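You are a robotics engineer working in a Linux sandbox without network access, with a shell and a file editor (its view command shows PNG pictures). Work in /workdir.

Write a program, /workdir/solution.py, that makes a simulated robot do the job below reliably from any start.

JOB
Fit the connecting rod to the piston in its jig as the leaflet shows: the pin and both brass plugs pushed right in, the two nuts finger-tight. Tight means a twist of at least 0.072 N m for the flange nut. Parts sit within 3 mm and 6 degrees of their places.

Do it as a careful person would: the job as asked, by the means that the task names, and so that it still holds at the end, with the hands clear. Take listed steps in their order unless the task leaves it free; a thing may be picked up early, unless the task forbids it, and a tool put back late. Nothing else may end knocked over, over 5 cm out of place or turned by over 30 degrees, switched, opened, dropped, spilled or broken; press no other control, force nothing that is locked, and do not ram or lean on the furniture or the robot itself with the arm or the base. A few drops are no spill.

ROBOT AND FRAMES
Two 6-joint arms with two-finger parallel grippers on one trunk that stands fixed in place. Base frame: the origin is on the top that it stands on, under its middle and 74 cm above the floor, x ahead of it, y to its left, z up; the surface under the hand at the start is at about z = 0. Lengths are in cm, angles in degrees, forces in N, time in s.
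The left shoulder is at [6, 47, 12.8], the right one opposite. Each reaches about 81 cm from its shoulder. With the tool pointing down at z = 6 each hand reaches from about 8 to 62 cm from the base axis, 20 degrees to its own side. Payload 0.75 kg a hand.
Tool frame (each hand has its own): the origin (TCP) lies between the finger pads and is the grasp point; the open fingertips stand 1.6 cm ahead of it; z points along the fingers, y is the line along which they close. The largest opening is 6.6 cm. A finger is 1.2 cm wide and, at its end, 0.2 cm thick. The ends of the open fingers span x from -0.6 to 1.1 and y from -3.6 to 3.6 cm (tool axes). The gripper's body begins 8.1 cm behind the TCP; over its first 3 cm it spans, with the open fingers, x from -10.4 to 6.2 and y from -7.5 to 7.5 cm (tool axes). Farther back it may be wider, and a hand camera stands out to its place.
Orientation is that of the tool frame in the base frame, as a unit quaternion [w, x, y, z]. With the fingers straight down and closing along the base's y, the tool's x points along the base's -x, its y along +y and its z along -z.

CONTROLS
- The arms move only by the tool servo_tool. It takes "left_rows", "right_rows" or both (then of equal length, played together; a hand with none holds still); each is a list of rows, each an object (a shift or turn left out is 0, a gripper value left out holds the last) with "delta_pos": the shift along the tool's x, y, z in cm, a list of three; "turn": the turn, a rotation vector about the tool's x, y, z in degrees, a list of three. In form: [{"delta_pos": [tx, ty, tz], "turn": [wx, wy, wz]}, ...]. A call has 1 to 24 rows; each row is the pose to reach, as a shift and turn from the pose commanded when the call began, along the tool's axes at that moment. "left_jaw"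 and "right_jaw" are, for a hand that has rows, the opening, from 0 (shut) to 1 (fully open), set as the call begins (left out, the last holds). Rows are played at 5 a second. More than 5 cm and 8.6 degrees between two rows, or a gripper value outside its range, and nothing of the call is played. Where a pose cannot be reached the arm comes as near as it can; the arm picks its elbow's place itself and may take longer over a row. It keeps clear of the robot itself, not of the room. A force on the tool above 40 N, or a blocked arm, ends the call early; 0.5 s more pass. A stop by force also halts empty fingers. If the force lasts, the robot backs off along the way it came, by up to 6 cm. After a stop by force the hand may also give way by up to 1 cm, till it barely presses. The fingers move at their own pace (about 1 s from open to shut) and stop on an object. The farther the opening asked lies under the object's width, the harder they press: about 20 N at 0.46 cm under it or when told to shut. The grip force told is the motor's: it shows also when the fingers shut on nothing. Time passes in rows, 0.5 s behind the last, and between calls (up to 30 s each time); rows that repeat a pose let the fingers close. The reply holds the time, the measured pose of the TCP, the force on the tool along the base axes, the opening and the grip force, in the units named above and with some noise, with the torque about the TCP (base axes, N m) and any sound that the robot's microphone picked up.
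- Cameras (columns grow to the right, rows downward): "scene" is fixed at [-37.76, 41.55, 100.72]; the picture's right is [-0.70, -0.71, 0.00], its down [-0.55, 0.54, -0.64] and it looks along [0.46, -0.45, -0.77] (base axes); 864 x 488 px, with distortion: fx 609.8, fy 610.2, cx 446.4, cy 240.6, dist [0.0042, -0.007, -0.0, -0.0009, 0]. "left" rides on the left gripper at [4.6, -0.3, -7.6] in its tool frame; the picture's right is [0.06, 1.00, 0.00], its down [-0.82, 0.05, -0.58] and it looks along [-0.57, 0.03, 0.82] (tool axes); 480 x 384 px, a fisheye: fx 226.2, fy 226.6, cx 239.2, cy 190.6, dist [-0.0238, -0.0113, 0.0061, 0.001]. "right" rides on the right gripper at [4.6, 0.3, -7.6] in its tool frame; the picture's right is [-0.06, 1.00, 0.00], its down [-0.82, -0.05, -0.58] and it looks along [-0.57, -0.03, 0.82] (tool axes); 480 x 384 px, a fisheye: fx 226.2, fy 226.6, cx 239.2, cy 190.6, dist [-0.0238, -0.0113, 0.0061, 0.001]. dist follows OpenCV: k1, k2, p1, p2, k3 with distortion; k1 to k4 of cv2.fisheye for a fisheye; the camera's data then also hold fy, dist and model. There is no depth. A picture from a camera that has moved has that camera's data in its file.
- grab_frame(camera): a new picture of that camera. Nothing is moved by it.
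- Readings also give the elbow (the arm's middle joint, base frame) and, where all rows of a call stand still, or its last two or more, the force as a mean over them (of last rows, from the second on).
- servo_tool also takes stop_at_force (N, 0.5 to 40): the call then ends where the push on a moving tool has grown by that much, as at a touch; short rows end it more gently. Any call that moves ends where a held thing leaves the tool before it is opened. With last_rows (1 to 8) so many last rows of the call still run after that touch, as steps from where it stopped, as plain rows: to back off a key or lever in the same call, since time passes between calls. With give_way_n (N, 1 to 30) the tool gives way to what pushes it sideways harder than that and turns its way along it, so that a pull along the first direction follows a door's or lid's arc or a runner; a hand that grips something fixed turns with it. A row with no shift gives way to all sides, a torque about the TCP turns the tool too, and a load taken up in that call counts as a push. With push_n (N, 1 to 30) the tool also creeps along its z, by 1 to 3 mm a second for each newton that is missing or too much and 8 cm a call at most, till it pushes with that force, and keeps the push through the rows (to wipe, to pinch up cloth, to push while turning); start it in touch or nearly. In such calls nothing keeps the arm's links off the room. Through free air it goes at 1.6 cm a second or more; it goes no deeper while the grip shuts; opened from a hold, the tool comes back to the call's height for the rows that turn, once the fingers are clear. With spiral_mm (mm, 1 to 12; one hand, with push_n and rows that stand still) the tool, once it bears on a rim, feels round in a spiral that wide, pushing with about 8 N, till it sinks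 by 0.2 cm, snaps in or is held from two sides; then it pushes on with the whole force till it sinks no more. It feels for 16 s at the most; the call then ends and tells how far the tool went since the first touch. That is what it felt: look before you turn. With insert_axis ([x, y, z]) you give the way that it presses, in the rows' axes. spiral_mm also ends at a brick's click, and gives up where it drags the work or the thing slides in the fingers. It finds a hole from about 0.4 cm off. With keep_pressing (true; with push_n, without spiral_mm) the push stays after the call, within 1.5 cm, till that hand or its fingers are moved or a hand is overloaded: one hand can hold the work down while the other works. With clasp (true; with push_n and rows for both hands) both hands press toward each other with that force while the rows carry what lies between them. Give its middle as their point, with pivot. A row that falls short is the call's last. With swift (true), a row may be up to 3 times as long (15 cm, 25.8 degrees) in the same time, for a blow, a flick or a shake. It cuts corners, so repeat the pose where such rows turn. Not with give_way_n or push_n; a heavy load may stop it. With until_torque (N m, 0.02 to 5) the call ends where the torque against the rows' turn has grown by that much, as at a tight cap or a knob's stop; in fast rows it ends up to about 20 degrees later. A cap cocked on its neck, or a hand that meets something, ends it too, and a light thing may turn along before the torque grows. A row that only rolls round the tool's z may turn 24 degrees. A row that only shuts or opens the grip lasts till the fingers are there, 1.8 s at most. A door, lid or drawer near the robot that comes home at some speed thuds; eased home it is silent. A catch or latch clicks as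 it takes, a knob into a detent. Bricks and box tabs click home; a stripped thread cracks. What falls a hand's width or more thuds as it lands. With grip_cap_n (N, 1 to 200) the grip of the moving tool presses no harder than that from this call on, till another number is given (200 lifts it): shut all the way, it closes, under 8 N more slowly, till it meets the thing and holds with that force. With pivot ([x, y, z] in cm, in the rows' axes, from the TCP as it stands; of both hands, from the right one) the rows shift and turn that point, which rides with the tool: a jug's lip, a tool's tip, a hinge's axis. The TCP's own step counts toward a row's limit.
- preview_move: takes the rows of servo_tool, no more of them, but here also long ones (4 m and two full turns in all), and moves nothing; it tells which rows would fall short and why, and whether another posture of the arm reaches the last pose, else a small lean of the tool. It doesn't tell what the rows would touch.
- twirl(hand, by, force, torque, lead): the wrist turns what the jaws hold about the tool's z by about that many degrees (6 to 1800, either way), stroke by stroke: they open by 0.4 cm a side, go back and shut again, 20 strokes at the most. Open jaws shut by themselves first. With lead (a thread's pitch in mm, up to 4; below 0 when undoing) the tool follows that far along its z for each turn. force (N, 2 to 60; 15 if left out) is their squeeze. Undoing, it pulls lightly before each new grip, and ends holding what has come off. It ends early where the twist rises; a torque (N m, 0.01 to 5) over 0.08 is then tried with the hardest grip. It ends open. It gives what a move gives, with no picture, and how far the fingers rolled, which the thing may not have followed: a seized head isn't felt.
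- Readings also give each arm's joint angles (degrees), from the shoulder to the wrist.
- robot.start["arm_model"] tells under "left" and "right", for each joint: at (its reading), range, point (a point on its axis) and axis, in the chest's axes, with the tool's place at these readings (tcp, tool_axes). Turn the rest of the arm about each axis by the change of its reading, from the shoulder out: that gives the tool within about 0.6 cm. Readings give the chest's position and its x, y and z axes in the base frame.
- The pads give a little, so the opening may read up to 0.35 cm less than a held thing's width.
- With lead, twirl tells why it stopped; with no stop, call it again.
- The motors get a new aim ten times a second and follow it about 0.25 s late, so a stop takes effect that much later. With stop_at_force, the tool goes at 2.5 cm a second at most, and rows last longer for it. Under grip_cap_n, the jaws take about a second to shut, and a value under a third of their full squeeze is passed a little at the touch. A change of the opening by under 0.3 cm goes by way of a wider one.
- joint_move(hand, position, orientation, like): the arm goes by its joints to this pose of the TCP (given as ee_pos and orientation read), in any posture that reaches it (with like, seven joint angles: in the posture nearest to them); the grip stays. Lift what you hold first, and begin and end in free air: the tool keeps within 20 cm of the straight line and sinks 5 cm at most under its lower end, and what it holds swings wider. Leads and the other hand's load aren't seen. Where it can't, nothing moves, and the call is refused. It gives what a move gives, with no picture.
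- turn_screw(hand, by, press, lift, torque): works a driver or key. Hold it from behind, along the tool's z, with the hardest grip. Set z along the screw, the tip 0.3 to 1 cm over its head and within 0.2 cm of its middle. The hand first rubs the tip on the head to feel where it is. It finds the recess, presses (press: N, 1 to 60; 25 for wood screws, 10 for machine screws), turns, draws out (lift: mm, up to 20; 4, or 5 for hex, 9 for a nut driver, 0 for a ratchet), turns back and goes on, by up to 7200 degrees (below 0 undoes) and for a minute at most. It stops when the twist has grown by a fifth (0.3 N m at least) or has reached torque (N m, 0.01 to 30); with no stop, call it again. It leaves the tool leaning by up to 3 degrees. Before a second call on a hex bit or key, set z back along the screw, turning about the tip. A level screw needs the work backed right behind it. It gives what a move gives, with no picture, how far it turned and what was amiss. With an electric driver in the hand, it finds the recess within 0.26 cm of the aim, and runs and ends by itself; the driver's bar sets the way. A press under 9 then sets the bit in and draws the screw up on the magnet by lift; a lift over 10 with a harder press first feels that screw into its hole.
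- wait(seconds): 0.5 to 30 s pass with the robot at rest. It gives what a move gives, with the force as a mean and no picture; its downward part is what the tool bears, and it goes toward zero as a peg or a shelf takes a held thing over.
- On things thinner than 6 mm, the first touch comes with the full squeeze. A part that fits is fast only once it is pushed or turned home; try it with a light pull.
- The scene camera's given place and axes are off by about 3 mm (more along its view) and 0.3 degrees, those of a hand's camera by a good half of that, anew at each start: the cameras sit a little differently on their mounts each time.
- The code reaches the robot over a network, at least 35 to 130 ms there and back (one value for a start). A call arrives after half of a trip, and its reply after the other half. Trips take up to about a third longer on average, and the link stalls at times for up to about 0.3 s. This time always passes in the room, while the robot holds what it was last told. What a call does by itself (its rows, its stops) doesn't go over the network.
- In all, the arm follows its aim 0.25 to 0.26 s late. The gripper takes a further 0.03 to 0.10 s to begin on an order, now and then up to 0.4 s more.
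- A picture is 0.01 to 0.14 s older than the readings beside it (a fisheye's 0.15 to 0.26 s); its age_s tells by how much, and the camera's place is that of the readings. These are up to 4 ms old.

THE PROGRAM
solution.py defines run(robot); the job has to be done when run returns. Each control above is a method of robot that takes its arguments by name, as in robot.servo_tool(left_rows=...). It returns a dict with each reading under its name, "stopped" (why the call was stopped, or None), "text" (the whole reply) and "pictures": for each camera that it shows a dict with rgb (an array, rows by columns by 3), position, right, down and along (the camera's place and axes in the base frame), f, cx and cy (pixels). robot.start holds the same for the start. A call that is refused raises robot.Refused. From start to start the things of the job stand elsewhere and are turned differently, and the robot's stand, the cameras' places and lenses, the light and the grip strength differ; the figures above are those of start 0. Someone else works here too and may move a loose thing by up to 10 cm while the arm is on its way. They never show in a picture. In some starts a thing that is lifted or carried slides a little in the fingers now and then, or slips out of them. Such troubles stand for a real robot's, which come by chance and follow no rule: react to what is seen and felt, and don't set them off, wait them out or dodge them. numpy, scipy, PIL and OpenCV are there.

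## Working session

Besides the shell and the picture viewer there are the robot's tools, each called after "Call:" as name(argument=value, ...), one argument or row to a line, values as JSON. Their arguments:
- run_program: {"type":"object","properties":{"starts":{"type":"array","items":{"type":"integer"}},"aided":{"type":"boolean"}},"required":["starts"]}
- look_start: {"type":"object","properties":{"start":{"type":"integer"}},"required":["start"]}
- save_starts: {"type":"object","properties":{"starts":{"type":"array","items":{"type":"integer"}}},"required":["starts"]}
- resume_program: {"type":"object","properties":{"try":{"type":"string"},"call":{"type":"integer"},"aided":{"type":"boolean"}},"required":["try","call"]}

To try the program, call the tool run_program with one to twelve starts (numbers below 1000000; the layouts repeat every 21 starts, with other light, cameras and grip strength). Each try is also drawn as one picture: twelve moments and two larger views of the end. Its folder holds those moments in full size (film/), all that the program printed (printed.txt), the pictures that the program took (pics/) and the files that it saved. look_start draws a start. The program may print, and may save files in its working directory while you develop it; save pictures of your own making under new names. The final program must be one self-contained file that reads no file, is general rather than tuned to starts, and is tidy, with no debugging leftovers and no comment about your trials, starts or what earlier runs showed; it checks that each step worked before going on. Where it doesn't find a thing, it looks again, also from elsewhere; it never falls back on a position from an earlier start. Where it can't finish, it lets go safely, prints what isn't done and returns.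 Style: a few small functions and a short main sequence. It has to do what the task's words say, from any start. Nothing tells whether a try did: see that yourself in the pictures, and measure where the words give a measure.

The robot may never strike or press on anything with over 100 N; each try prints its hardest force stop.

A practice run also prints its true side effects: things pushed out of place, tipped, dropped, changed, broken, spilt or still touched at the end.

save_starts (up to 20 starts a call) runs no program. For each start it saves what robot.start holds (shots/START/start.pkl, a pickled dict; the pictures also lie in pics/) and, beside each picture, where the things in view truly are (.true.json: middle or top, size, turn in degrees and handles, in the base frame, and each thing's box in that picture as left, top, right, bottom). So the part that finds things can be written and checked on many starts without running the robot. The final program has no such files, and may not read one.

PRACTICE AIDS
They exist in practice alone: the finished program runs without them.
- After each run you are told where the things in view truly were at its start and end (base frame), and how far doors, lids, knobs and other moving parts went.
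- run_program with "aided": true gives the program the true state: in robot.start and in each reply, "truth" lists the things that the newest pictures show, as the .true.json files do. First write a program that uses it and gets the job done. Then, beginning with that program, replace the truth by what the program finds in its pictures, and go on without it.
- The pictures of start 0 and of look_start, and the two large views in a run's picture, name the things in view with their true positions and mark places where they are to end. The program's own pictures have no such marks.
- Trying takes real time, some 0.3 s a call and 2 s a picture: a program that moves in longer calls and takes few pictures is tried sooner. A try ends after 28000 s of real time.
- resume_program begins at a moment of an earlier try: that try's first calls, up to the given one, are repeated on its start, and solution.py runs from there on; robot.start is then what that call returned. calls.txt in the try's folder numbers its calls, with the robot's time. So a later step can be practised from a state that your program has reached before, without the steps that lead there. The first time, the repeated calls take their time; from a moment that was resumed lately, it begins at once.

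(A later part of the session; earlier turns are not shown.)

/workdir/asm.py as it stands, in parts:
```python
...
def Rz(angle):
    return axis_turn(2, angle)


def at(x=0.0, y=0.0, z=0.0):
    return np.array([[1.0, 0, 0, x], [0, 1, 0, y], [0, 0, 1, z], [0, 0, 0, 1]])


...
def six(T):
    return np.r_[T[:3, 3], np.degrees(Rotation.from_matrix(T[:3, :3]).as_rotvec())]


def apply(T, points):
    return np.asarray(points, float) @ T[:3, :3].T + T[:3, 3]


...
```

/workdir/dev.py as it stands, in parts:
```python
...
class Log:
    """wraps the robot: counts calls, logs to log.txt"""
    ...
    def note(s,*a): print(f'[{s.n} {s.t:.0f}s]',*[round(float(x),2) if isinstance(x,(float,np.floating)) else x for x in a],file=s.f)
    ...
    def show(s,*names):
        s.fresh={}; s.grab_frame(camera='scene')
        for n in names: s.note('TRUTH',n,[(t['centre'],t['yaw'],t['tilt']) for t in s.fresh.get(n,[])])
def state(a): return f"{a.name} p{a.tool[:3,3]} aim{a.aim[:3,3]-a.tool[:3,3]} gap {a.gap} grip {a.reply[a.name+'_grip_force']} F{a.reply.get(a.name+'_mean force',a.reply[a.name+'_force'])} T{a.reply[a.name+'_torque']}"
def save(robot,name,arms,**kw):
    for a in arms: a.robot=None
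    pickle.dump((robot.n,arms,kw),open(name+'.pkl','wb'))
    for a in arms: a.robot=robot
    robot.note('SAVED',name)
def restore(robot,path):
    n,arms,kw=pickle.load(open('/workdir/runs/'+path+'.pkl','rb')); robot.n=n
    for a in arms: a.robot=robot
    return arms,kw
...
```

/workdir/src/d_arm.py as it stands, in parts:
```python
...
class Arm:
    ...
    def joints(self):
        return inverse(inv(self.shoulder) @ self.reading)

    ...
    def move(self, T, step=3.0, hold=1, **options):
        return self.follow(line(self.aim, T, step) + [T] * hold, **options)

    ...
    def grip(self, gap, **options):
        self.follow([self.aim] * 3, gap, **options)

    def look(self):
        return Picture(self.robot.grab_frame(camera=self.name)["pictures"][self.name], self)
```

```bash
cd /workdir && cat src/c_pictures.py src/d_arm.py src/e_calibration.py
```

```text
# ---------------------------------------------------------------- pictures

class Picture:
    """A hand camera's picture. Its place follows the arm's calibration as that improves."""

    def __init__(self, data, arm):
        self.rgb, self.arm, self.joints, self.gap = data["rgb"], arm, arm.joints, arm.gap
        self.focal, self.centre = np.array([data["f"], data["fy"]]), np.array([data["cx"], data["cy"]])
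        self.lens = [*data["dist"][::-1], 1]

    @property
    def tool(self):
        return self.arm.tool_at(self.joints)

    @property
    def camera(self):
        return self.tool @ self.arm.mount

    def project(self, X):
        """The pixels of points given in the camera's frame."""
        r = np.hypot(X[..., :1], X[..., 1:2]) + 1e-9
        angle = np.arctan2(r, X[..., 2:])
        return self.centre + self.focal * X[..., :2] * angle * np.polyval(self.lens, angle ** 2) / r

    def ray(self, pixels):
        flat = (pixels - self.centre) / self.focal
        angle = bent = norm(flat, axis=-1, keepdims=True)
        for _ in range(5):
            angle = bent / np.polyval(self.lens, angle ** 2)
        return np.concatenate([unit(flat) * np.sin(angle), np.cos(angle)], -1)

    def inside(self, pixels):
        return (abs(pixels - self.centre) < [232, 184]).all(-1) & (norm(pixels - self.centre, axis=-1) < 232)

    def outline(self, shape, T, others=()):
        """The visible edge points of a shape at T: their indices, pixels, normals and lengths."""
        to_camera = inv(self.camera)
        X, eye = apply(to_camera @ T, shape.points), (inv(T) @ self.camera)[:3, 3] - shape.points
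        left, right, pixels = (shape.left * eye).sum(1) > 0, (shape.right * eye).sum(1) > 0, self.project(X)
        i = np.flatnonzero(((left != right) | (left & shape.sharp)) & self.inside(pixels))
        screens = [apply(to_camera @ T, shape.faces), *moved(inv(self.arm.mount), finger_solids(self.gap)),
                   *moved(to_camera, others)]
        i = i[~hidden(X[i], np.vstack(screens))]
        step = 100 * (self.project(X[i] + 0.01 * shape.along[i] @ (to_camera @ T)[:3, :3].T) - pixels[i])
        return i, pixels[i], unit(step)[:, ::-1] * [-1, 1], np.minimum(norm(step, axis=1), 4)

    def gradients(self):
        smooth = cv2.GaussianBlur(self.rgb.astype(np.float32), (0, 0), 0.6)
        return cv2.Sobel(smooth, -1, 1, 0, scale=1 / 8), cv2.Sobel(smooth, -1, 0, 1, scale=1 / 8)

    def edges_near(self, pixels, normals, reach):
        """The nearest strong edge along each normal, and the trust in it (0 to 1)."""
        offsets = np.arange(-reach - 0.5, reach + 0.6, 0.5)
        spots = (pixels[:, None] + offsets[:, None] * normals[:, None]).astype(np.float32)
        gx, gy = (cv2.remap(g, spots, None, cv2.INTER_CUBIC) for g in self.gradients())
        nx, ny = normals.T[:, :, None, None]
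        g = np.maximum(norm(gx * nx + gy * ny, axis=2) - 0.7 * norm(gy * nx - gx * ny, axis=2), 0)
        peak = (g[:, 1:-1] > g[:, :-2]) & (g[:, 1:-1] >= g[:, 2:]) & (g[:, 1:-1] > 1.5)
        j = (peak * np.sqrt(g[:, 1:-1]) * np.exp(-(offsets[1:-1] / reach) ** 2)).argmax(1)
        rows = np.arange(len(j))
        a, b, c, found = g[rows, j], g[rows, j + 1], g[rows, j + 2], peak[rows, j]
        shift = offsets[j + 1] + found * 0.25 * (a - c) / np.minimum(a - 2 * b + c, -1e-6)
        return pixels + shift[:, None] * normals, found * b / (b + 5)

    def best_shift(self, shape, T, reach):
        """Swing a shape about the camera to where its outline best meets the picture's edges."""
        _, pixels, normals, lengths = self.outline(shape, T)
        gx, gy = self.gradients()
        bins = np.round(np.arctan2(normals[:, 1], normals[:, 0]) * 8 / np.pi) % 8
        votes = np.zeros((2 * reach + 1,) * 2)
        for k in range(8):
            c, s = float(np.cos(k * np.pi / 8)), float(np.sin(k * np.pi / 8))
            g = np.maximum(norm(gx * c + gy * s, axis=2) - norm(gy * c - gx * s, axis=2), 0)
            field = np.pad(cv2.GaussianBlur(g / (g + 5), (0, 0), 1), reach)
            for (u, v), length in zip(pixels[bins == k].round().astype(int), lengths[bins == k]):
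                votes += length * field[v:v + 2 * reach + 1, u:u + 2 * reach + 1]
        middle = pixels.mean(0) if len(pixels) else self.centre
        turn = np.cross(self.ray(middle), self.ray(middle + cv2.minMaxLoc(votes)[3] - reach))
        return self.camera @ pose([0, 0, 0, *np.degrees(turn)]) @ inv(self.camera) @ T


def hidden(X, faces):
    """Which points lie behind a triangle, all in a camera's frame."""
    a, b, c = np.moveaxis(faces, 1, 0)
    normal = np.cross(b - a, c - a)
    depth = (normal * a).sum(1)
    a, b, c, normal, depth = (v[depth < -1e-9] for v in (a, b, c, normal, depth))
    X = X - 0.06 * unit(X)
    return ((X @ np.cross(a, b).T <= 0) & (X @ np.cross(b, c).T <= 0) & (X @ np.cross(c, a).T <= 0)
            & (X @ normal.T < depth)).any(1)


def robust_step(residuals, x, spread, scale):
    """Refine x against pixel residuals and a prior about zero; also gives the information on x."""
    r = residuals(x)
    J = np.array([residuals(x + d) - r for d in 1e-4 * np.eye(len(x))]).T / 1e-4
    prior, step = np.diag(1 / np.square(spread)), np.zeros(len(x))
    for _ in range(6):
        weighted = J.T / (1 + ((r + J @ step) / scale) ** 2)
        step = -np.linalg.solve(weighted @ J + prior, weighted @ r + prior @ x)
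    return x + step, weighted @ J


def fit(pictures, shape, T, spread, reaches=(6, 4, 3, 2, 2), others=()):
    """Lay a shape's outline on the pictures' edges, starting at T and free by spread along its own axes.

    Gives the pose, how well the outline is borne out (0 to 1) and the information on the pose.
    """
    x, score, information = np.zeros(6), 0, np.zeros((6, 6))
    for reach in reaches:
        matches, support, total = [], 0, 30
        for picture in pictures:
            i, pixels, normals, lengths = picture.outline(shape, T @ pose(x), others)
            if len(i):
                found, trust = picture.edges_near(pixels, normals, reach)
                weights = normals * np.sqrt(lengths * trust / 2)[:, None]
                matches.append((picture, inv(picture.camera) @ T, shape.points[i], found, weights))
                support += lengths * trust @ np.exp(-((found - pixels) ** 2).sum(1) / 1.5)
                total += lengths.sum()
        if not matches:
            break
        score = support / total
        x, information = robust_step(lambda x: np.concatenate([
            ((picture.project(apply(seen @ pose(x), points)) - found) * weights).sum(1)
            for picture, seen, points, found, weights in matches]), x, spread, reach / 5)
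    return T @ pose(x), score, information


def find_mount(picture):
    """Where the camera really sits on the hand, from the outline of the open fingers."""
    corners = np.array([[-2.17, 0.55, -4], [-0.17, 0, 1.6], [0.8, 0, 1.6], [0.8, 0.22, 1.6], [1.92, 2.63, -4]])
    corners[:, 1] += picture.gap / 2
    runs = [(0, np.linspace(0.02, 0.95, 24)), (1, np.linspace(0.15, 0.85, 10)), (3, np.linspace(0.03, 0.6, 16))]
    points = np.array([[corners[i] + (corners[i + 1] - corners[i]) * (t + dt) for i, ts in runs for t in ts]
                       for dt in (0, 0.001)])
    points = np.concatenate([points, points * [1, -1, 1]], 1)

    def pixels(x):
        return picture.project(apply(inv(picture.arm.mount @ pose(x)), points))

    x = np.zeros(6)
    for reach in (12, 8, 6, 4, 3, 2, 2):
        here, ahead = pixels(x)
        normals = unit(ahead - here)[:, ::-1] * [-1, 1]
        found, trust = picture.edges_near(here, normals, reach)
        x, _ = robust_step(lambda x: np.sqrt(trust) * ((pixels(x)[0] - found) * normals).sum(1),
                           x, [0.15] * 3 + [0.2] * 3, reach / 4)
    return picture.arm.mount @ pose(x)


# ---------------------------------------------------------------- arms

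LOWEST, HIGHEST = np.array([-170, -100, 10, -165, 10, -170]), np.array([170, 67, 174, 165, 123, 170])
UPPER_ARM, FOREARM, HAND = np.hypot(6, 30), 30.0, 19.97
RUN_UP = np.array([0.9, 1.5, 1.1, 0.8, 0.8, 0.8])
MOUNTS = {"left": pose([4.6, -0.3, -7.6, -28.05, -26.51, 83.67]), "right": pose([4.6, 0.3, -7.6, -26.87, -28.5, 90.25])}


def forward(q):
    """The tool's pose seen from the shoulder."""
    return (Rz(q[0]) @ Ry(q[1]) @ at(6, 0, 30) @ Ry(q[2] - 90) @ at(FOREARM)
            @ Rx(q[3]) @ Ry(q[4]) @ Rx(q[5]) @ at(HAND) @ Ry(90))


def inverse(T):
    """The joint angles for a tool pose seen from the shoulder; the arm is stretched if it is too far."""
    x, y, z = T[:3, 3] - HAND * T[:3, 2]
    d = np.clip(norm([x, y, z]), 2, UPPER_ARM + FOREARM - 1e-6)
    waist, rise = heading((x, y)), heading((np.hypot(x, y), z))
    upper = rise + np.degrees(np.arccos((UPPER_ARM ** 2 + d * d - FOREARM ** 2) / (2 * UPPER_ARM * d)))
    fore = rise - np.degrees(np.arccos((FOREARM ** 2 + d * d - UPPER_ARM ** 2) / (2 * FOREARM * d)))
    shoulder = heading((6, 30)) - upper
    M = Ry(fore) @ Rz(-waist) @ T @ Ry(-90)
    return np.array([waist, shoulder, 90 - fore - shoulder, heading((-M[2, 0], M[1, 0])),
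                     np.degrees(np.arccos(np.clip(M[0, 0], -1, 1))), heading((M[0, 2], M[0, 1]))])


class Arm:
    """One arm, moved in true poses: its readings are corrected by what it has seen of the jig."""

    def __init__(self, robot, name):
        self.robot, self.name, self.side = robot, name, 1 if name == "left" else -1
        self.shoulder, self.mount = at(6, 47 * self.side, 12.79), MOUNTS[name]
        self.error = np.zeros(12)
        self.reply = robot.start
        self.sent = self.reading

    @property
    def reading(self):
        w, x, y, z = self.reply[self.name + "_orientation"]
        return pose([*self.reply[self.name + "_ee_pos"], *Rotation.from_quat([x, y, z, w]).as_rotvec(degrees=True)])

    @property
    def joints(self):
        return inverse(inv(self.shoulder) @ self.reading)

    @property
    def gap(self):
        return self.reply[self.name + "_gripper_width"]

    @property
    def tool(self):
        return self.tool_at(self.joints)

    def tool_at(self, q):
        return self.shoulder @ pose(self.error[6:]) @ forward(q + self.error[:6])

    def joints_for(self, T):
        return inverse(inv(self.shoulder @ pose(self.error[6:])) @ T) - self.error[:6]

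    def reaches(self, T, margin=0):
        q = self.joints_for(T)
        return (q > LOWEST + margin).all() and (q < HIGHEST - margin).all() and q[2] > 24 + margin

    @property
    def aim(self):
        """The true pose that the last command stands for."""
        return self.tool_at(inverse(inv(self.shoulder) @ self.sent))

    def follow(self, path, gap=None, **options):
        """Play poses as rows. Tells whether all were played."""
        if gap is not None:
            options[self.name + "_jaw"] = float(np.clip(gap / 6.6, 0, 1))
        commands = [self.shoulder @ forward(self.joints_for(T)) for T in path]
        for first in range(0, len(commands), 24):
            steps = [six(inv(self.sent) @ T) for T in commands[first:first + 24]]
            options[self.name + "_rows"] = [{"delta_pos": list(d[:3]), "turn": list(d[3:])} for d in steps]
            self.reply = self.robot.servo_tool(**options)
            self.sent = self.sent @ pose(steps[-1])
            if self.reply["stopped"] or "out of reach" in self.reply["text"]:
                self.sent = self.reading
                return False
        return True

    def move(self, T, step=3.0, hold=1, **options):
        return self.follow(line(self.aim, T, step) + [T] * hold, **options)

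    def swing(self, start, end):
        """Poses from start to end along which every joint turns evenly."""
        a, b = self.joints_for(start), self.joints_for(end)
        coarse = [self.tool_at(q) for q in np.linspace(a, b, 9)]
        steps = np.array([six(inv(A) @ B) for A, B in zip(coarse, coarse[1:])])
        count = int(8 * max(norm(steps[:, :3], axis=1).max() / 4, norm(steps[:, 3:], axis=1).max() / 8)) + 1
        return [self.tool_at(q) for q in np.linspace(a, b, count + 1)[1:]]

    def settle(self, T, point, way, tolerance=0.07, tries=5):
        """Come precisely to T, judged at a point of the tool, ready to go on along a way.

        Friction leaves each joint short of its aim, but alike after a like run-up: the miss is learned and made up for.
        """
        aim, centre = T, at(*point)
        trend = self.joints_for(at(*way) @ T) - self.joints_for(T)
        run_up = np.clip(1.2 * trend, -5, 5) + np.sign(trend) * RUN_UP
        for attempt in range(tries):
            q = self.joints_for(aim)
            path = [self.tool_at(q - run_up * part) for part in (1, 1, 0.7, 0.4, 0.2, 0.08, 0, 0, 0)]
            self.follow(line(self.aim, path[0]) + path[1:])
            miss = six(inv(self.tool @ centre) @ T @ centre)
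            shift = T[:3, :3] @ miss[:3]
            note("settle", shift, miss[3:])
            if norm(np.cross(shift, way)) < tolerance and abs(shift @ way) < 0.25 and norm(miss[3:]) < 0.8:
                return
            aim = aim @ centre @ pose(miss * (0.7 if attempt else 1)) @ inv(centre)

    def advance(self, T, point, way, most=0.6):
        """Go straight on till a point of the tool is as far along the way as it is at T. Gives what is still missing."""
        start, goal = self.aim, apply(T, point)
        distance = missing = (goal - apply(self.tool, point)) @ way
        limit = distance + most
        for _ in range(4):
            self.move(at(*(distance * way)) @ start, 0.5, 2)
            missing = (goal - apply(self.tool, point)) @ way
            note("advance", distance, goal - apply(self.tool, point), self.reply[self.name + "_force"])
            if missing < 0.08 or distance >= limit or self.reply["stopped"]:
                break
            distance = min(distance + missing, limit)
        return missing

    def grip(self, gap, **options):
        self.follow([self.aim] * 3, gap, **options)

    def look(self):
        return Picture(self.robot.grab_frame(camera=self.name)["pictures"][self.name], self)


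# ---------------------------------------------------------------- calibration on the jig

ARM_SPREAD = np.array([1, 1, 1, 2, 2, 2, 0.2, 0.2, 0.2, 0.3, 0.3, 0.3])


class Calibration:
    """The jig's place and the arms' errors, solved together from all sightings of the jig."""

    def __init__(self, arms, jig):
        self.arms, self.rough, self.jig = arms, jig, jig
        self.sightings, self.x = [], np.zeros(27)

    def residuals(self, x):
        self.jig = self.rough @ at(x[0], x[1]) @ Rz(x[2])
        self.arms[0].error, self.arms[1].error = x[3:15], x[15:]
        misses = [weight @ six(inv(arm.tool_at(q) @ seen) @ self.jig) for arm, q, seen, weight in self.sightings]
        return np.concatenate([x[3:] / np.tile(ARM_SPREAD, 2), *[m / (1 + m @ m / 25) ** 0.25 for m in misses]])

    def add(self, picture, T, information):
        doubt = 2 * inv(information + 1e-3 * np.eye(6)) + np.diag([0.02] * 3 + [0.05] * 3) ** 2
        self.sightings.append((picture.arm, picture.joints, inv(picture.tool) @ T, np.linalg.cholesky(inv(doubt)).T))

    def solve(self):
        self.x = least_squares(self.residuals, self.x, max_nfev=15, ftol=1e-3).x
        self.residuals(self.x)


def view(target, azimuth, elevation, distance, off_centre=25):
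    """The tool pose from which the camera sees a target in the clear part of its picture."""
    camera = at(*target) @ Rz(azimuth) @ Ry(elevation) @ at(-distance)
    return camera @ Ry(90 + off_centre) @ at(-4.6, 0, 7.6)
```

```bash
cd /workdir && cat dev.py && cat solution.py && cat offline.py build.py v.py
```

```text
import sys; sys.path.insert(0,'/workdir')
import os; os.environ['OMP_NUM_THREADS']=os.environ['OPENBLAS_NUM_THREADS']='1'
import asm,pickle,time
from asm import *
np.set_printoptions(precision=2,suppress=True,linewidth=170)
class Log:
    """wraps the robot: counts calls, logs to log.txt"""
    def __init__(s,robot,first=0):
        s.r=robot; s.start=robot.start; s.n=first; s.f=open('log.txt','w',buffering=1); s.Refused=robot.Refused; s.t=0; s.truth={}; s.pics=[]
        asm.note=s.note; s.see(robot.start)
    def note(s,*a): print(f'[{s.n} {s.t:.0f}s]',*[round(float(x),2) if isinstance(x,(float,np.floating)) else x for x in a],file=s.f)
    def see(s,r):
        if r.get('truth'):
            d={}
            for t in r['truth']: d.setdefault(t['name'],[]).append(t)
            s.truth.update(d); s.fresh=d
    def __getattr__(s,k):
        if k.startswith('__'): raise AttributeError(k)
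        def call(**kw):
            s.n+=1; r=getattr(s.r,k)(**kw); s.t=r.get('time_s',s.t); s.see(r)
            if k!='grab_frame':
                ex=[l for l in r['text'].split('\n') if not l.startswith(('left_','right_','chest','time_s')) and 'joints allow' not in l]
                if ex or r['stopped']: s.note('!!',k,r['stopped'],ex)
            return r
        return call
    def show(s,*names):
        s.fresh={}; s.grab_frame(camera='scene')
        for n in names: s.note('TRUTH',n,[(t['centre'],t['yaw'],t['tilt']) for t in s.fresh.get(n,[])])
def state(a): return f"{a.name} p{a.tool[:3,3]} aim{a.aim[:3,3]-a.tool[:3,3]} gap {a.gap} grip {a.reply[a.name+'_grip_force']} F{a.reply.get(a.name+'_mean force',a.reply[a.name+'_force'])} T{a.reply[a.name+'_torque']}"
def save(robot,name,arms,**kw):
    for a in arms: a.robot=None
    pickle.dump((robot.n,arms,kw),open(name+'.pkl','wb'))
    for a in arms: a.robot=robot
    robot.note('SAVED',name)
def restore(robot,path):
    n,arms,kw=pickle.load(open('/workdir/runs/'+path+'.pkl','rb')); robot.n=n
    for a in arms: a.robot=robot
    return arms,kw
def go(a,T,hold=2,**kw):
    if not a.reaches(T): asm.note('UNREACHABLE',a.joints_for(T))
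    return a.follow(a.swing(a.aim,T)+[T]*hold,**kw)
def park(a): go(a,at(22,33*a.side,30)@Rz(-60*a.side)@DOWN,0)
def begin(robot):
    arms=[Arm(robot,'left'),Arm(robot,'right')]; P=robot.truth['piston'][0]; J=at(*P['centre'][:2])@Rz(-90)
    for a in arms: a.mount=find_mount(Picture(robot.start['pictures'][a.name],a)); park(a)
    cal=Calibration(arms,J)
    for a in arms:
        for az,el,dist in [(90,45,34),(125,55,30),(60,60,29),(90,68,27)]:
            go(a,view([*J[:2,3],9],-az*a.side,el,dist)); p=a.look()
            T,sc,H=fit([p],JIG,p.best_shift(JIG,J,30),[2,2,2,4,4,4],(8,6,4,3,2,2)); cal.add(p,T,H)
        park(a)
    cal.solve(); robot.note('cal',cal.x)
    return arms,cal
def anchor(cal):
    r=least_squares(lambda x:cal.residuals(np.r_[0,0,0,x]),cal.x[3:]); cal.x=np.r_[0,0,0,r.x]; cal.residuals(cal.x)
def slant(theta,px,pz):
    return at(px,0,pz)@Ry(180-theta)@at(.17,0,-1.6)
def locate(a,shape,rests,xy,azs,pics,dist=17,el=65):
    ps=[]
    for az in azs:
        go(a,view([*xy,.7],az,el,dist)); ps.append(a.look())
    pics+=ps; best=[]
    for rest in rests:
        for yaw in range(0,360,30):
            T=at(*xy)@Rz(yaw); sh=Shape(moved(rest,shape.solids),.15) if yaw==0 else sh
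            T,sc,_=fit(ps,sh,T,[.3,.3,.01,.01,.01,15],(5,4,3,2)); best.append((sc,T@rest))
    best.sort(key=lambda b:-b[0]); asm.note('locate',[(round(b[0],2),round(heading(b[1][:,0]))) for b in best[:6]],six(best[0][1]))
    return best[0][1]
DN=np.array([0,0,-1.])
def pick(robot,a,O,G,gap,pics,lift=12,**kw):
    note=robot.note; note('pick joints',a.joints_for(O@G))
    go(a,at(z=10)@O@G,0,gap=gap); a.move(at(z=4.5)@O@G,2,0)
    a.settle(at(z=2)@O@G,[0,0,1.6],DN,.1,4); pics.append(a.look())
    a.advance(O@G,[0,0,1.6],DN); a.grip(0,**kw); note(state(a),six(inv(O@G)@a.tool)); G=inv(O)@a.tool
    a.move(at(z=lift)@a.aim,2,2); note(state(a)); pics.append(a.look()); return G
def top(y,z,theta=0): return at(0,y,z)@Rz(90)@Ry(180-theta)@at(-.315,0,-1.6)
def nearest(a,Ts,G): return min(Ts,key=lambda T:abs(a.joints_for(T@G)[5]))
def put(robot,a,goal,G,hover,zs,name,pics,gap,**kw):
    note=robot.note
    go(a,at(z=hover+2.5)@goal@G,0)
    a.settle(at(z=hover)@goal@G,inv(G)[:3,3],DN); A=a.aim; pics.append(a.look()); robot.show(name)
    for z in zs:
        a.move(at(z=z-hover)@A,.5,2); note(z,state(a),six(inv(goal)@a.tool@inv(G)))
    robot.show(name)
    if gap: a.grip(gap); a.move(at(z=3)@A,1.5,2); robot.show(name); pics.append(a.look())
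    return A
import sys; sys.path.insert(0,'/workdir')
from dev import *
def roll(a,by,step=22,gap=None,hold=1,**kw):
    n=int(abs(by)/step)+1
    if gap is not None: kw[a.name+'_jaw']=gap/6.6
    a.reply=a.robot.servo_tool(**{a.name+'_rows':[{'turn':[0,0,by*min(i+1,n)/n]} for i in range(n+hold)]},**kw)
    a.sent=a.reading if a.reply['stopped'] else a.sent@Rz(by)
def run(robot):
    robot=Log(robot); note=robot.note
    arms,kw=restore(robot,'019_start9/nuton'); cal=kw['cal']; L,R=arms; J=cal.jig; goal,G=kw['goal'],kw['G']; pics=[]
    def st(tag): note(tag,state(R),apply(inv(goal)@R.tool,[0,0,1.6]),'q6',R.joints[5],'lag',six(inv(R.reading)@R.sent)[5])
    t0=time.time(); st('start')
    roll(R,110,until_torque=.1); st('first'); robot.show('flange nut')
    R.move(at(z=.7)@R.aim); st('eased'); total=110
    for k in range(9):
        R.grip(2.3); roll(R,-240); st('back'); R.grip(0); st('grip')
        q=R.joints[5]; roll(R,240,until_torque=.1); total+=R.joints[5]-q; st(f'fwd {total:.0f}'); robot.show('flange nut','rod cap')
        if R.reply['stopped']: break
        R.move(at(z=-.083)@R.aim,hold=0)
    save(robot,'stop',arms,cal=cal,goal=goal,G=G); note(time.time()-t0)
    R.grip(2.3); roll(R,-60); st('back'); pics.append(R.look()); R.grip(0); st('grip'); robot.show('flange nut','rod cap')
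    for k in range(7):
        roll(R,4,2,hold=3); st('slow'); robot.show('flange nut','rod cap')
    R.grip(2.3); robot.show('flange nut','rod cap'); pics.append(R.look())
from asm import *
import pickle,time
from sheet import sheet
np.set_printoptions(precision=2,suppress=True,linewidth=170)
class Fake:
    def __init__(s,r): s.start=r
def load(path):
    out,truth=pickle.load(open(path,'rb')); arms={n:Arm(Fake(out[0][1]),n) for n in('left','right')}; pics=[]
    for n,r,p,tag in out:
        if n=='scene': continue
        arms[n].reply=r; pic=Picture(p,arms[n]); pic.tag=tag; pics.append(pic)
    return arms,pics,truth
def draw(p,uvs,scale=3,box=None,flip=True):
    im=cv2.resize(p.rgb[:,:,::-1],None,fx=scale,fy=scale,interpolation=cv2.INTER_CUBIC)
    for uv,col in zip(uvs,[(0,0,255),(255,255,0),(0,255,255),(255,0,255)]*5):
        for u,v in uv: cv2.circle(im,(int(((u+.5)*scale-.5)*8),int(((v+.5)*scale-.5)*8)),6,col,-1,cv2.LINE_AA,3)
    if box is not None: b=np.maximum((np.array(box)*scale).astype(int),0); im=im[b[1]:b[3],b[0]:b[2]]
    return np.ascontiguousarray(im[::-1,::-1]) if flip else im
def closeup(p,uvs,size=400,pad=8):
    uv=np.vstack(uvs)
    if not len(uv): return draw(p,[],size/480)
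    c=(uv.max(0)+uv.min(0))/2; h=(uv.max(0)-uv.min(0)).max()/2+pad
    return draw(p,uvs,size/2/h,[c[0]-h,c[1]-h,c[0]+h,c[1]+h])
TRUTH=pickle.load(open('/workdir/truth.pkl','rb'))
import glob
src=''.join(open(f).read() for f in sorted(glob.glob('/workdir/src/[a-z]_*.py')))
open('/workdir/asm.py','w').write(src.rstrip()+'\n')
print(len(src.splitlines()),'lines')
import glob,sys
from sheet import sheet
run,pat,n=sys.argv[1],sys.argv[2],sys.argv[3]
f=sorted(glob.glob(f'runs/{run}*/pics/*{pat}.png')); f=[x for x in f if 'scene' not in x or pat=='scene']
f=eval('f['+n+']')
if len(sys.argv)>4: sheet(f,'tmp/a.png',4,2,True,[120,40,360,260])
else: sheet(f,'tmp/a.png',4,1,True)
```

View /workdir/start0/pics/000_scene.png

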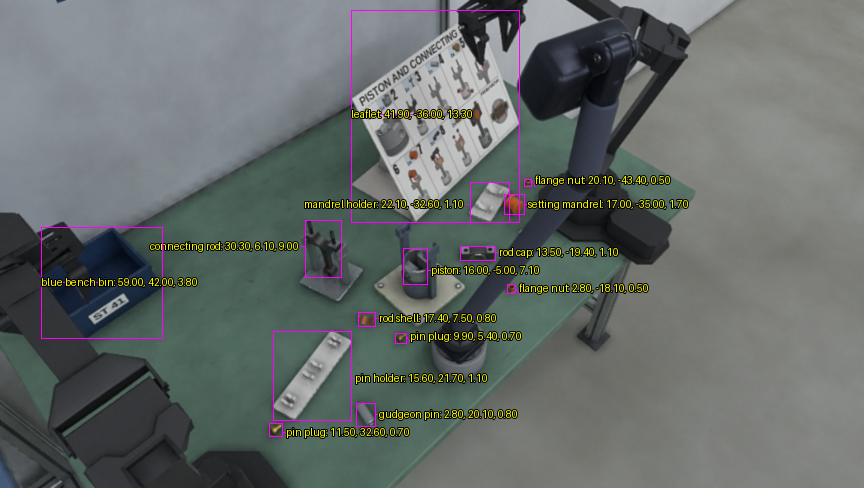

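View /workdir/tmp/layouts.png

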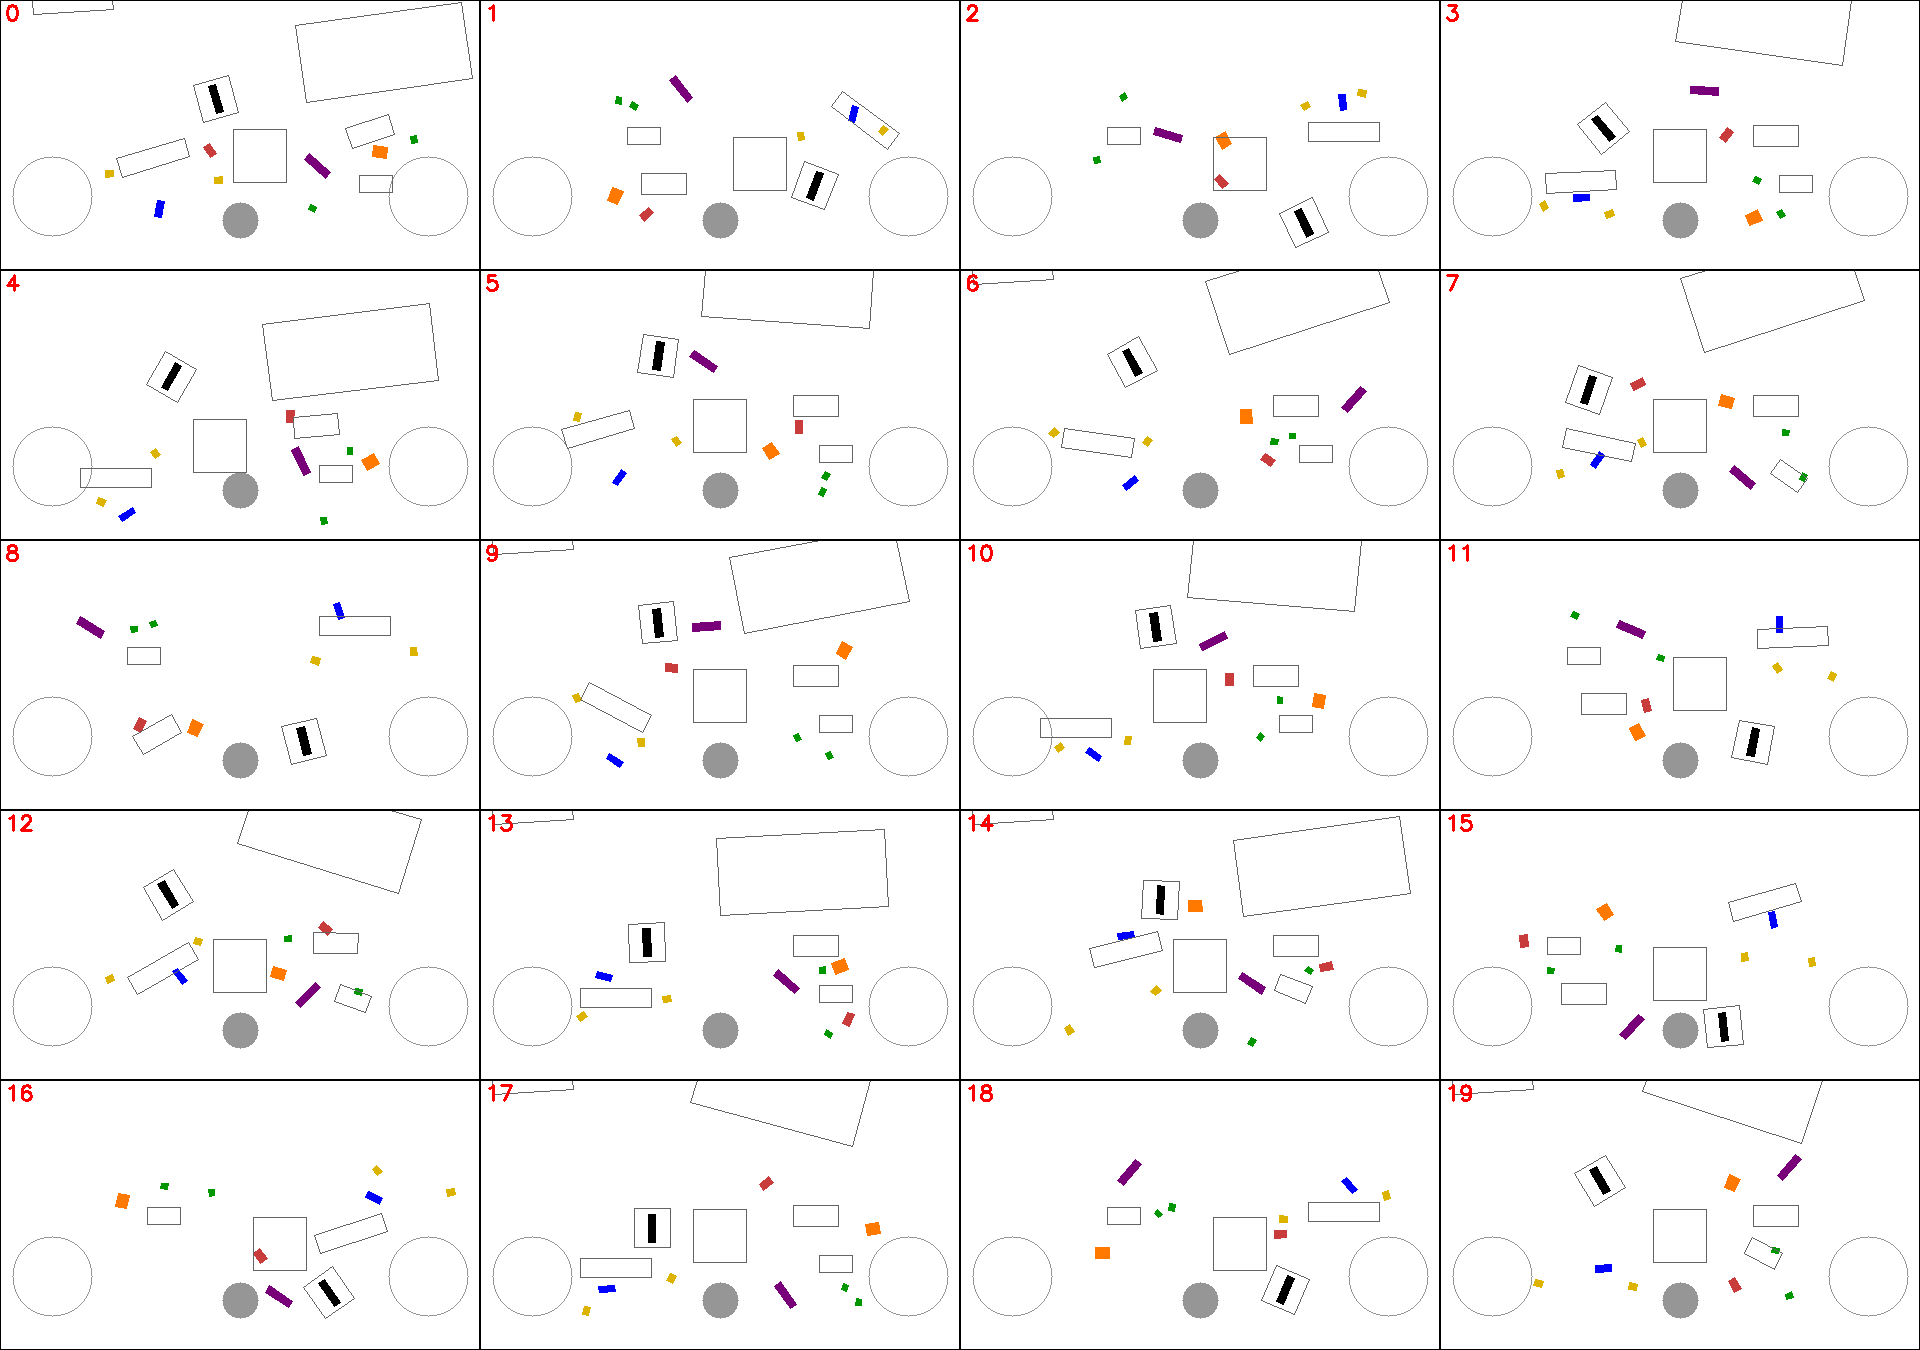

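```bash
cd /workdir && cut -c1-260 runs/021_start9/log.txt | head -70; cat sheet.py
```

```text
[301 0s] start right p[18.57 -0.01 21.97] aim[ 0.26 -0.21  0.26] gap 1.32 grip 25.7 F[0.7, 5.47, 3.95] T[-0.07, 0.05, -0.02] [ 0.01 -0.01 -0.13] q6 12.9 lag 0.54
[302 440s] first right p[18.56 -0.07 21.93] aim[ 0.27 -0.14  0.3 ] gap 1.35 grip 26.3 F[1.1, 2.2, -2.7] T[0.12, -0.03, 0.04] [-0.05 -0.04 -0.17] q6 122.79 lag 0.63
[303 440s] TRUTH flange nut [([18.6, -0.1, 20.7], 160.0, 0), ([1.1, -27.4, 0.5], 114.0, 0)]
[304 442s] eased right p[18.52 -0.13 22.14] aim[ 0.3  -0.09  0.79] gap 1.19 grip 26.2 F[-2.4, -1.7, -11.6] T[0.22, -0.06, 0.04] [-0.13 -0.03  0.04] q6 122.82 lag 0.63
[306 446s] back right p[18.67 -0.08 22.48] aim[ 0.15 -0.13  0.44] gap 2.31 grip 0.1 F[-0.2, 0.6, -0.8] T[0.06, 0.01, -0.05] [-0.   -0.15  0.38] q6 -116.28 lag -0.36
[307 448s] grip right p[18.62 -0.09 22.48] aim[ 0.2  -0.12  0.44] gap 1.2 grip 25.8 F[-0.03, 1.71, -0.05] T[-0.08, 0.07, -0.05] [-0.04 -0.1   0.38] q6 -116.85 lag 0.21
[308 451s] fwd 350 right p[18.51 -0.03 22.39] aim[ 0.31 -0.18  0.54] gap 1.2 grip 26.1 F[0.2, 1.4, -0.2] T[0.16, -0.05, 0.04] [-0.03  0.03  0.29] q6 122.76 lag 0.74
[309 451s] TRUTH flange nut [([18.6, -0.1, 20.6], -79.0, 1), ([1.1, -27.4, 0.5], 114.0, 0)]
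[309 451s] TRUTH rod cap [([16.0, 0.0, 18.3], -90.0, 1)]
[312 456s] back right p[18.71 -0.15 22.38] aim[ 0.11 -0.06  0.46] gap 2.32 grip 0.1 F[-0.1, 0.6, -1.0] T[0.03, -0.05, -0.03] [-0.04 -0.21  0.28] q6 -116.37 lag -0.36
[313 458s] grip right p[18.71 -0.07 22.38] aim[ 0.11 -0.14  0.46] gap 1.22 grip 26.1 F[0.86, 4.14, 0.69] T[-0.02, 0.05, -0.03] [ 0.03 -0.18  0.28] q6 -116.65 lag -0.01
[314 461s] fwd 589 right p[18.41  0.03 22.35] aim[ 0.41 -0.24  0.49] gap 1.22 grip 25.6 F[-0.1, 4.5, 0.2] T[0.04, 0.1, 0.05] [-0.03  0.15  0.25] q6 122.86 lag 0.74
[315 461s] TRUTH flange nut [([18.6, -0.1, 20.5], 40.0, 1), ([1.1, -27.4, 0.5], 114.0, 0)]
[315 461s] TRUTH rod cap [([16.0, -0.1, 18.4], -90.0, 1)]
[318 466s] back right p[18.68 -0.21 22.34] aim[ 0.14 -0.    0.42] gap 2.33 grip 0.1 F[-0.4, -1.6, -1.9] T[0.03, -0.05, -0.06] [-0.11 -0.22  0.24] q6 -116.6 lag -0.13
[319 468s] grip right p[18.63 -0.08 22.39] aim[ 0.19 -0.13  0.37] gap 1.22 grip 26.3 F[-0.34, -0.13, -0.34] T[-0.03, -0.03, -0.04] [-0.02 -0.1   0.29] q6 -116.65 lag -0.01
[320 471s] fwd 829 right p[18.46 -0.04 22.29] aim[ 0.36 -0.18  0.47] gap 1.22 grip 25.5 F[-0.8, 0.0, -2.1] T[0.16, -0.03, 0.06] [-0.07  0.07  0.19] q6 122.78 lag 0.74
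[321 471s] TRUTH flange nut [([18.6, -0.1, 20.4], 161.0, 1), ([1.1, -27.4, 0.5], 114.0, 0)]
[321 471s] TRUTH rod cap [([16.0, -0.1, 18.4], -90.0, 1)]
[324 476s] back right p[18.65 -0.14 22.39] aim[ 0.17 -0.07  0.28] gap 2.31 grip 0.1 F[-0.2, 2.0, 0.2] T[-0.05, 0.02, -0.04] [-0.06 -0.16  0.29] q6 -116.63 lag -0.01
[325 478s] grip right p[18.61 -0.1  22.41] aim[ 0.21 -0.11  0.27] gap 1.2 grip 26.1 F[-0.05, 1.83, 0.25] T[0.07, 0.0, -0.02] [-0.04 -0.1   0.31] q6 -116.72 lag 0.1
[326 481s] fwd 1068 right p[18.55 -0.09 22.35] aim[ 0.27 -0.12  0.33] gap 1.2 grip 26.2 F[-0.8, -0.4, -0.3] T[0.07, -0.02, 0.03] [-0.07 -0.04  0.25] q6 122.54 lag 0.89
[327 481s] TRUTH flange nut [([18.6, -0.1, 20.3], -80.0, 1), ([1.1, -27.4, 0.5], 114.0, 0)]
[327 481s] TRUTH rod cap [([16.0, -0.1, 18.3], -90.0, 1)]
[330 487s] back right p[18.66 -0.18 22.3 ] aim[ 0.16 -0.03  0.29] gap 2.31 grip 0.0 F[-0.2, 0.9, -1.2] T[0.08, -0.01, 0.01] [-0.09 -0.19  0.2 ] q6 -116.42 lag -0.24
[331 488s] grip right p[18.51 -0.12 22.39] aim[ 0.31 -0.09  0.21] gap 1.19 grip 25.9 F[-0.45, 1.21, -0.29] T[0.03, 0.0, -0.01] [-0.11 -0.02  0.29] q6 -116.73 lag 0.21
[332 491s] !! servo_tool stopped in row 12 (right hand): the held thing left the tool; the commanded pose is now the measured one ['stopped in row 12 (right hand): the held thing left the tool; the commanded pose is now the measured one']
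[332 491s] fwd 1275 right p[18.56 -0.12 22.5 ] aim[0. 0. 0.] gap 0.0 grip 20.5 F[0.2, 0.9, 0.6] T[-0.04, 0.0, 0.01] [-0.08 -0.06  0.4 ] q6 90.2 lag 0.0
[333 491s] TRUTH flange nut [([18.6, 0.0, 20.2], 93.0, 0), ([1.1, -27.4, 0.5], 114.0, 0)]
[333 491s] TRUTH rod cap [([16.0, 0.0, 18.3], -90.0, 0)]
[333 491s] SAVED stop
[333 491s] 108.58
[335 495s] back right p[18.59 -0.07 22.52] aim[-0.02 -0.05 -0.02] gap 2.31 grip 0.1 F[0.6, 2.3, 2.7] T[-0.04, 0.02, -0.07] [-0.03 -0.05  0.42] q6 28.97 lag 1.22
[337 496s] grip right p[18.56 -0.12 22.51] aim[-0.    0.   -0.01] gap 0.03 grip 20.1 F[0.04, 0.29, 0.32] T[0.06, -0.05, 0.02] [-0.08 -0.06  0.41] q6 28.97 lag 1.22
[338 496s] TRUTH flange nut [([18.6, 0.0, 20.2], 93.0, 0), ([1.1, -27.4, 0.5], 114.0, 0)]
[338 496s] TRUTH rod cap [([16.0, 0.0, 18.3], -90.0, 0)]
[339 498s] slow right p[18.59 -0.11 22.43] aim[-0.03 -0.01  0.07] gap 0.03 grip 20.7 F[1.32, 3.75, 3.72] T[-0.09, 0.03, 0.07] [-0.06 -0.08  0.33] q6 32.67 lag 1.51
[340 498s] TRUTH flange nut [([18.6, 0.0, 20.2], 93.0, 0), ([1.1, -27.4, 0.5], 114.0, 0)]
[340 498s] TRUTH rod cap [([16.0, 0.0, 18.3], -90.0, 0)]
[341 500s] slow right p[18.56 -0.23 22.45] aim[0.   0.11 0.04] gap 0.03 grip 20.1 F[-0.67, -2.65, -1.28] T[0.03, -0.02, 0.05] [-0.18 -0.12  0.35] q6 36.3 lag 1.85
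[342 500s] TRUTH flange nut [([18.6, 0.0, 20.2], 93.0, 0), ([1.1, -27.4, 0.5], 114.0, 0)]
[342 500s] TRUTH rod cap [([16.0, 0.0, 18.3], -90.0, 0)]
[343 502s] slow right p[18.56 -0.22 22.47] aim[0.   0.1  0.02] gap 0.03 grip 20.3 F[-0.4, -2.38, -1.22] T[0.02, -0.03, 0.04] [-0.17 -0.11  0.37] q6 40.31 lag 1.86
[344 502s] TRUTH flange nut [([18.6, 0.0, 20.2], 93.0, 0), ([1.1, -27.4, 0.5], 114.0, 0)]
[344 502s] TRUTH rod cap [([16.0, 0.0, 18.3], -90.0, 0)]
[345 504s] slow right p[18.56 -0.21 22.48] aim[0.   0.09 0.01] gap 0.03 grip 20.7 F[-0.12, -0.23, 0.03] T[-0.01, -0.01, 0.04] [-0.17 -0.11  0.38] q6 44.37 lag 1.8
[346 504s] TRUTH flange nut [([18.6, 0.0, 20.2], 93.0, 0), ([1.1, -27.4, 0.5], 114.0, 0)]
[346 504s] TRUTH rod cap [([16.0, 0.0, 18.3], -90.0, 0)]
[347 506s] slow right p[18.56 -0.21 22.48] aim[0.   0.09 0.01] gap 0.03 grip 20.4 F[0.23, 0.79, 0.46] T[-0.03, 0.01, 0.05] [-0.16 -0.11  0.38] q6 48.43 lag 1.77
[348 506s] TRUTH flange nut [([18.6, 0.0, 20.2], 93.0, 0), ([1.1, -27.4, 0.5], 114.0, 0)]
[348 506s] TRUTH rod cap [([16.0, 0.0, 18.3], -90.0, 0)]
[349 509s] slow right p[18.56 -0.2  22.47] aim[0.   0.08 0.02] gap 0.03 grip 20.2 F[0.33, 0.94, 0.48] T[-0.07, 0.04, 0.05] [-0.16 -0.1   0.37] q6 52.27 lag 1.91
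[350 509s] TRUTH flange nut [([18.6, 0.0, 20.2], 93.0, 0), ([1.1, -27.4, 0.5], 114.0, 0)]
[350 509s] TRUTH rod cap [([16.0, 0.0, 18.3], -90.0, 0)]
[351 511s] slow right p[18.57 -0.2  22.48] aim[-0.01  0.08  0.01] gap 0.03 grip 20.1 F[-0.55, -2.05, -1.08] T[0.07, 0.02, 0.06] [-0.15 -0.11  0.38] q6 56.46 lag 1.7
[352 511s] TRUTH flange nut [([18.6, 0.0, 20.2], 93.0, 0), ([1.1, -27.4, 0.5], 114.0, 0)]
[352 511s] TRUTH rod cap [([16.0, 0.0, 18.3], -90.0, 0)]
[354 512s] TRUTH flange nut [([18.6, 0.0, 20.2], 93.0, 0), ([1.1, -27.4, 0.5], 114.0, 0)]
[354 512s] TRUTH rod cap [([16.0, 0.0, 18.3], -90.0, 0)]
import cv2,glob,numpy as np,sys
def sheet(files,out,cols=3,scale=1.5,flip=True,crop=None):
    ims=[]
    for x in files:
        im=cv2.imread(x) if isinstance(x,str) else x
        if crop: im=im[crop[1]:crop[3],crop[0]:crop[2]]
        if flip: im=im[::-1,::-1]
        im=cv2.resize(np.ascontiguousarray(im),None,fx=scale,fy=scale,interpolation=cv2.INTER_CUBIC)
        if isinstance(x,str): cv2.putText(im,x.split('/')[-1][:-4],(5,18),0,0.6,(0,255,255),1)
        ims.append(im)
    h=max(i.shape[0] for i in ims); w=max(i.shape[1] for i in ims)
    ims=[cv2.copyMakeBorder(i,0,h-i.shape[0],0,w-i.shape[1],0) for i in ims]
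    while len(ims)%cols: ims.append(np.zeros_like(ims[0]))
    cv2.imwrite(out,np.vstack([np.hstack(ims[i:i+cols]) for i in range(0,len(ims),cols)]))
```

```bash
cd /workdir && cat > solution.py <<'EOF'
import sys; sys.path.insert(0,'/workdir')
from dev import *
def roll(a,by,step=22,gap=None,hold=1,**kw):
    n=int(abs(by)/step)+1
    if gap is not None: kw[a.name+'_jaw']=gap/6.6
    a.reply=a.robot.servo_tool(**{a.name+'_rows':[{'turn':[0,0,by*min(i+1,n)/n]} for i in range(n+hold)]},**kw)
    a.sent=a.reading if a.reply['stopped'] else a.sent@Rz(by)
def run(robot):
    robot=Log(robot); note=robot.note
    arms,kw=restore(robot,'021_start9/stop'); cal=kw['cal']; L,R=arms; J=cal.jig; goal,G=kw['goal'],kw['G']; pics=[]
    def tip(): return apply(R.tool,[0,0,1.6])
    def st(tag): note(tag,state(R),tip()-[*goal[:2,3],0],'q6',R.joints[5],'lag',six(inv(R.reading)@R.sent)[5])
    t0=time.time(); st('start')
    R.grip(2.4); roll(R,-180); st('back')
    for k in range(5):
        for _ in range(3):
            miss=np.r_[goal[:2,3],19.95]-tip()
            if abs(miss[2])<.1: break
            R.move(at(*(miss*[.5,.5,1]))@R.aim,.5,2); st('height')
        R.grip(0); st('grip')
        q=R.joints[5]; roll(R,120-q,until_torque=.1); d=R.joints[5]-q; st(f'fwd {d:.0f}'); robot.show('flange nut','rod cap')
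        if R.reply['stopped']: break
        R.grip(2.4); roll(R,-240); st('back')
    save(robot,'stop',arms,cal=cal,goal=goal,G=G); note(time.time()-t0)
    R.grip(2.4); st('open'); roll(R,-60); st('back'); pics.append(R.look()); R.grip(0); st('grip'); robot.show('flange nut','rod cap')
    for k in range(10):
        roll(R,3,2,hold=3); st('slow'); robot.show('flange nut','rod cap')
    R.grip(2.4); robot.show('flange nut','rod cap'); pics.append(R.look())
EOF
```

```text
(no output)
```

Call:
resume_program(
  try="021_start9",
  call=333,
  aided=true,
)

```text
start 9: the program ran to its end; ended at 562 s after 55 calls; force stops 0; side effects: none; picture: runs/022_start9/film.png
truly, at the start (base frame, cm): connecting rod middle [34.3, 15.5, 9.0], turned -84.0 degrees; gudgeon pin middle [-0.1, 26.3, 0.8], turned 57.0 degrees; pin plug middle [4.4, 19.7, 0.7], turned -175.0 degrees; pin plug middle [15.5, 35.8, 0.7], turned 19.0 degrees; rod shell middle [23.0, 12.1, 0.8], turned -3.0 degrees; setting mandrel middle [27.4, -31.1, 1.7], turned 60.0 degrees; rod cap middle [33.4, 3.4, 1.1], turned -176.0 degrees; flange nut middle [5.6, -19.4, 0.5], turned -69.0 degrees; flange nut middle [1.1, -27.4, 0.5], turned 114.0 degrees; piston middle [16.0, 0.0, 7.1], turned -90.0 degrees; rod holder middle [34.3, 15.5, 6.1], turned -84.0 degrees; leaflet middle [45.2, -24.9, 13.3], turned -79.0 degrees; mandrel holder middle [21.0, -24.0, 1.1], turned -90.0 degrees; pin holder middle [13.2, 26.0, 1.1], turned -118.0 degrees; blue bench bin middle [59.0, 47.0, 3.8], turned -87.0 degrees; nut holder middle [9.0, -29.0, 0.9], turned -90.0 degrees
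truly, at the end (base frame, cm): connecting rod middle [16.0, 0.0, 13.3], turned -90.0 degrees; pin plug middle [15.5, 35.8, 0.7], turned 19.0 degrees; setting mandrel middle [16.0, 0.0, 17.2], turned 90.0 degrees; rod cap middle [16.1, 0.0, 18.3], turned -90.0 degrees; flange nut middle [18.6, 0.0, 19.9], turned -113.0 degrees; flange nut middle [1.1, -27.4, 0.5], turned 114.0 degrees; piston middle [16.0, 0.0, 7.1], turned -90.0 degrees; rod holder middle [34.1, 15.7, 6.1], turned -84.0 degrees; pin holder middle [13.2, 26.0, 1.1], turned -118.0 degrees; mandrel holder middle [21.0, -24.0, 1.1], turned -90.0 degrees; nut holder middle [9.0, -29.0, 0.9], turned -90.0 degrees; leaflet middle [45.2, -24.9, 13.3], turned -79.0 degrees
```

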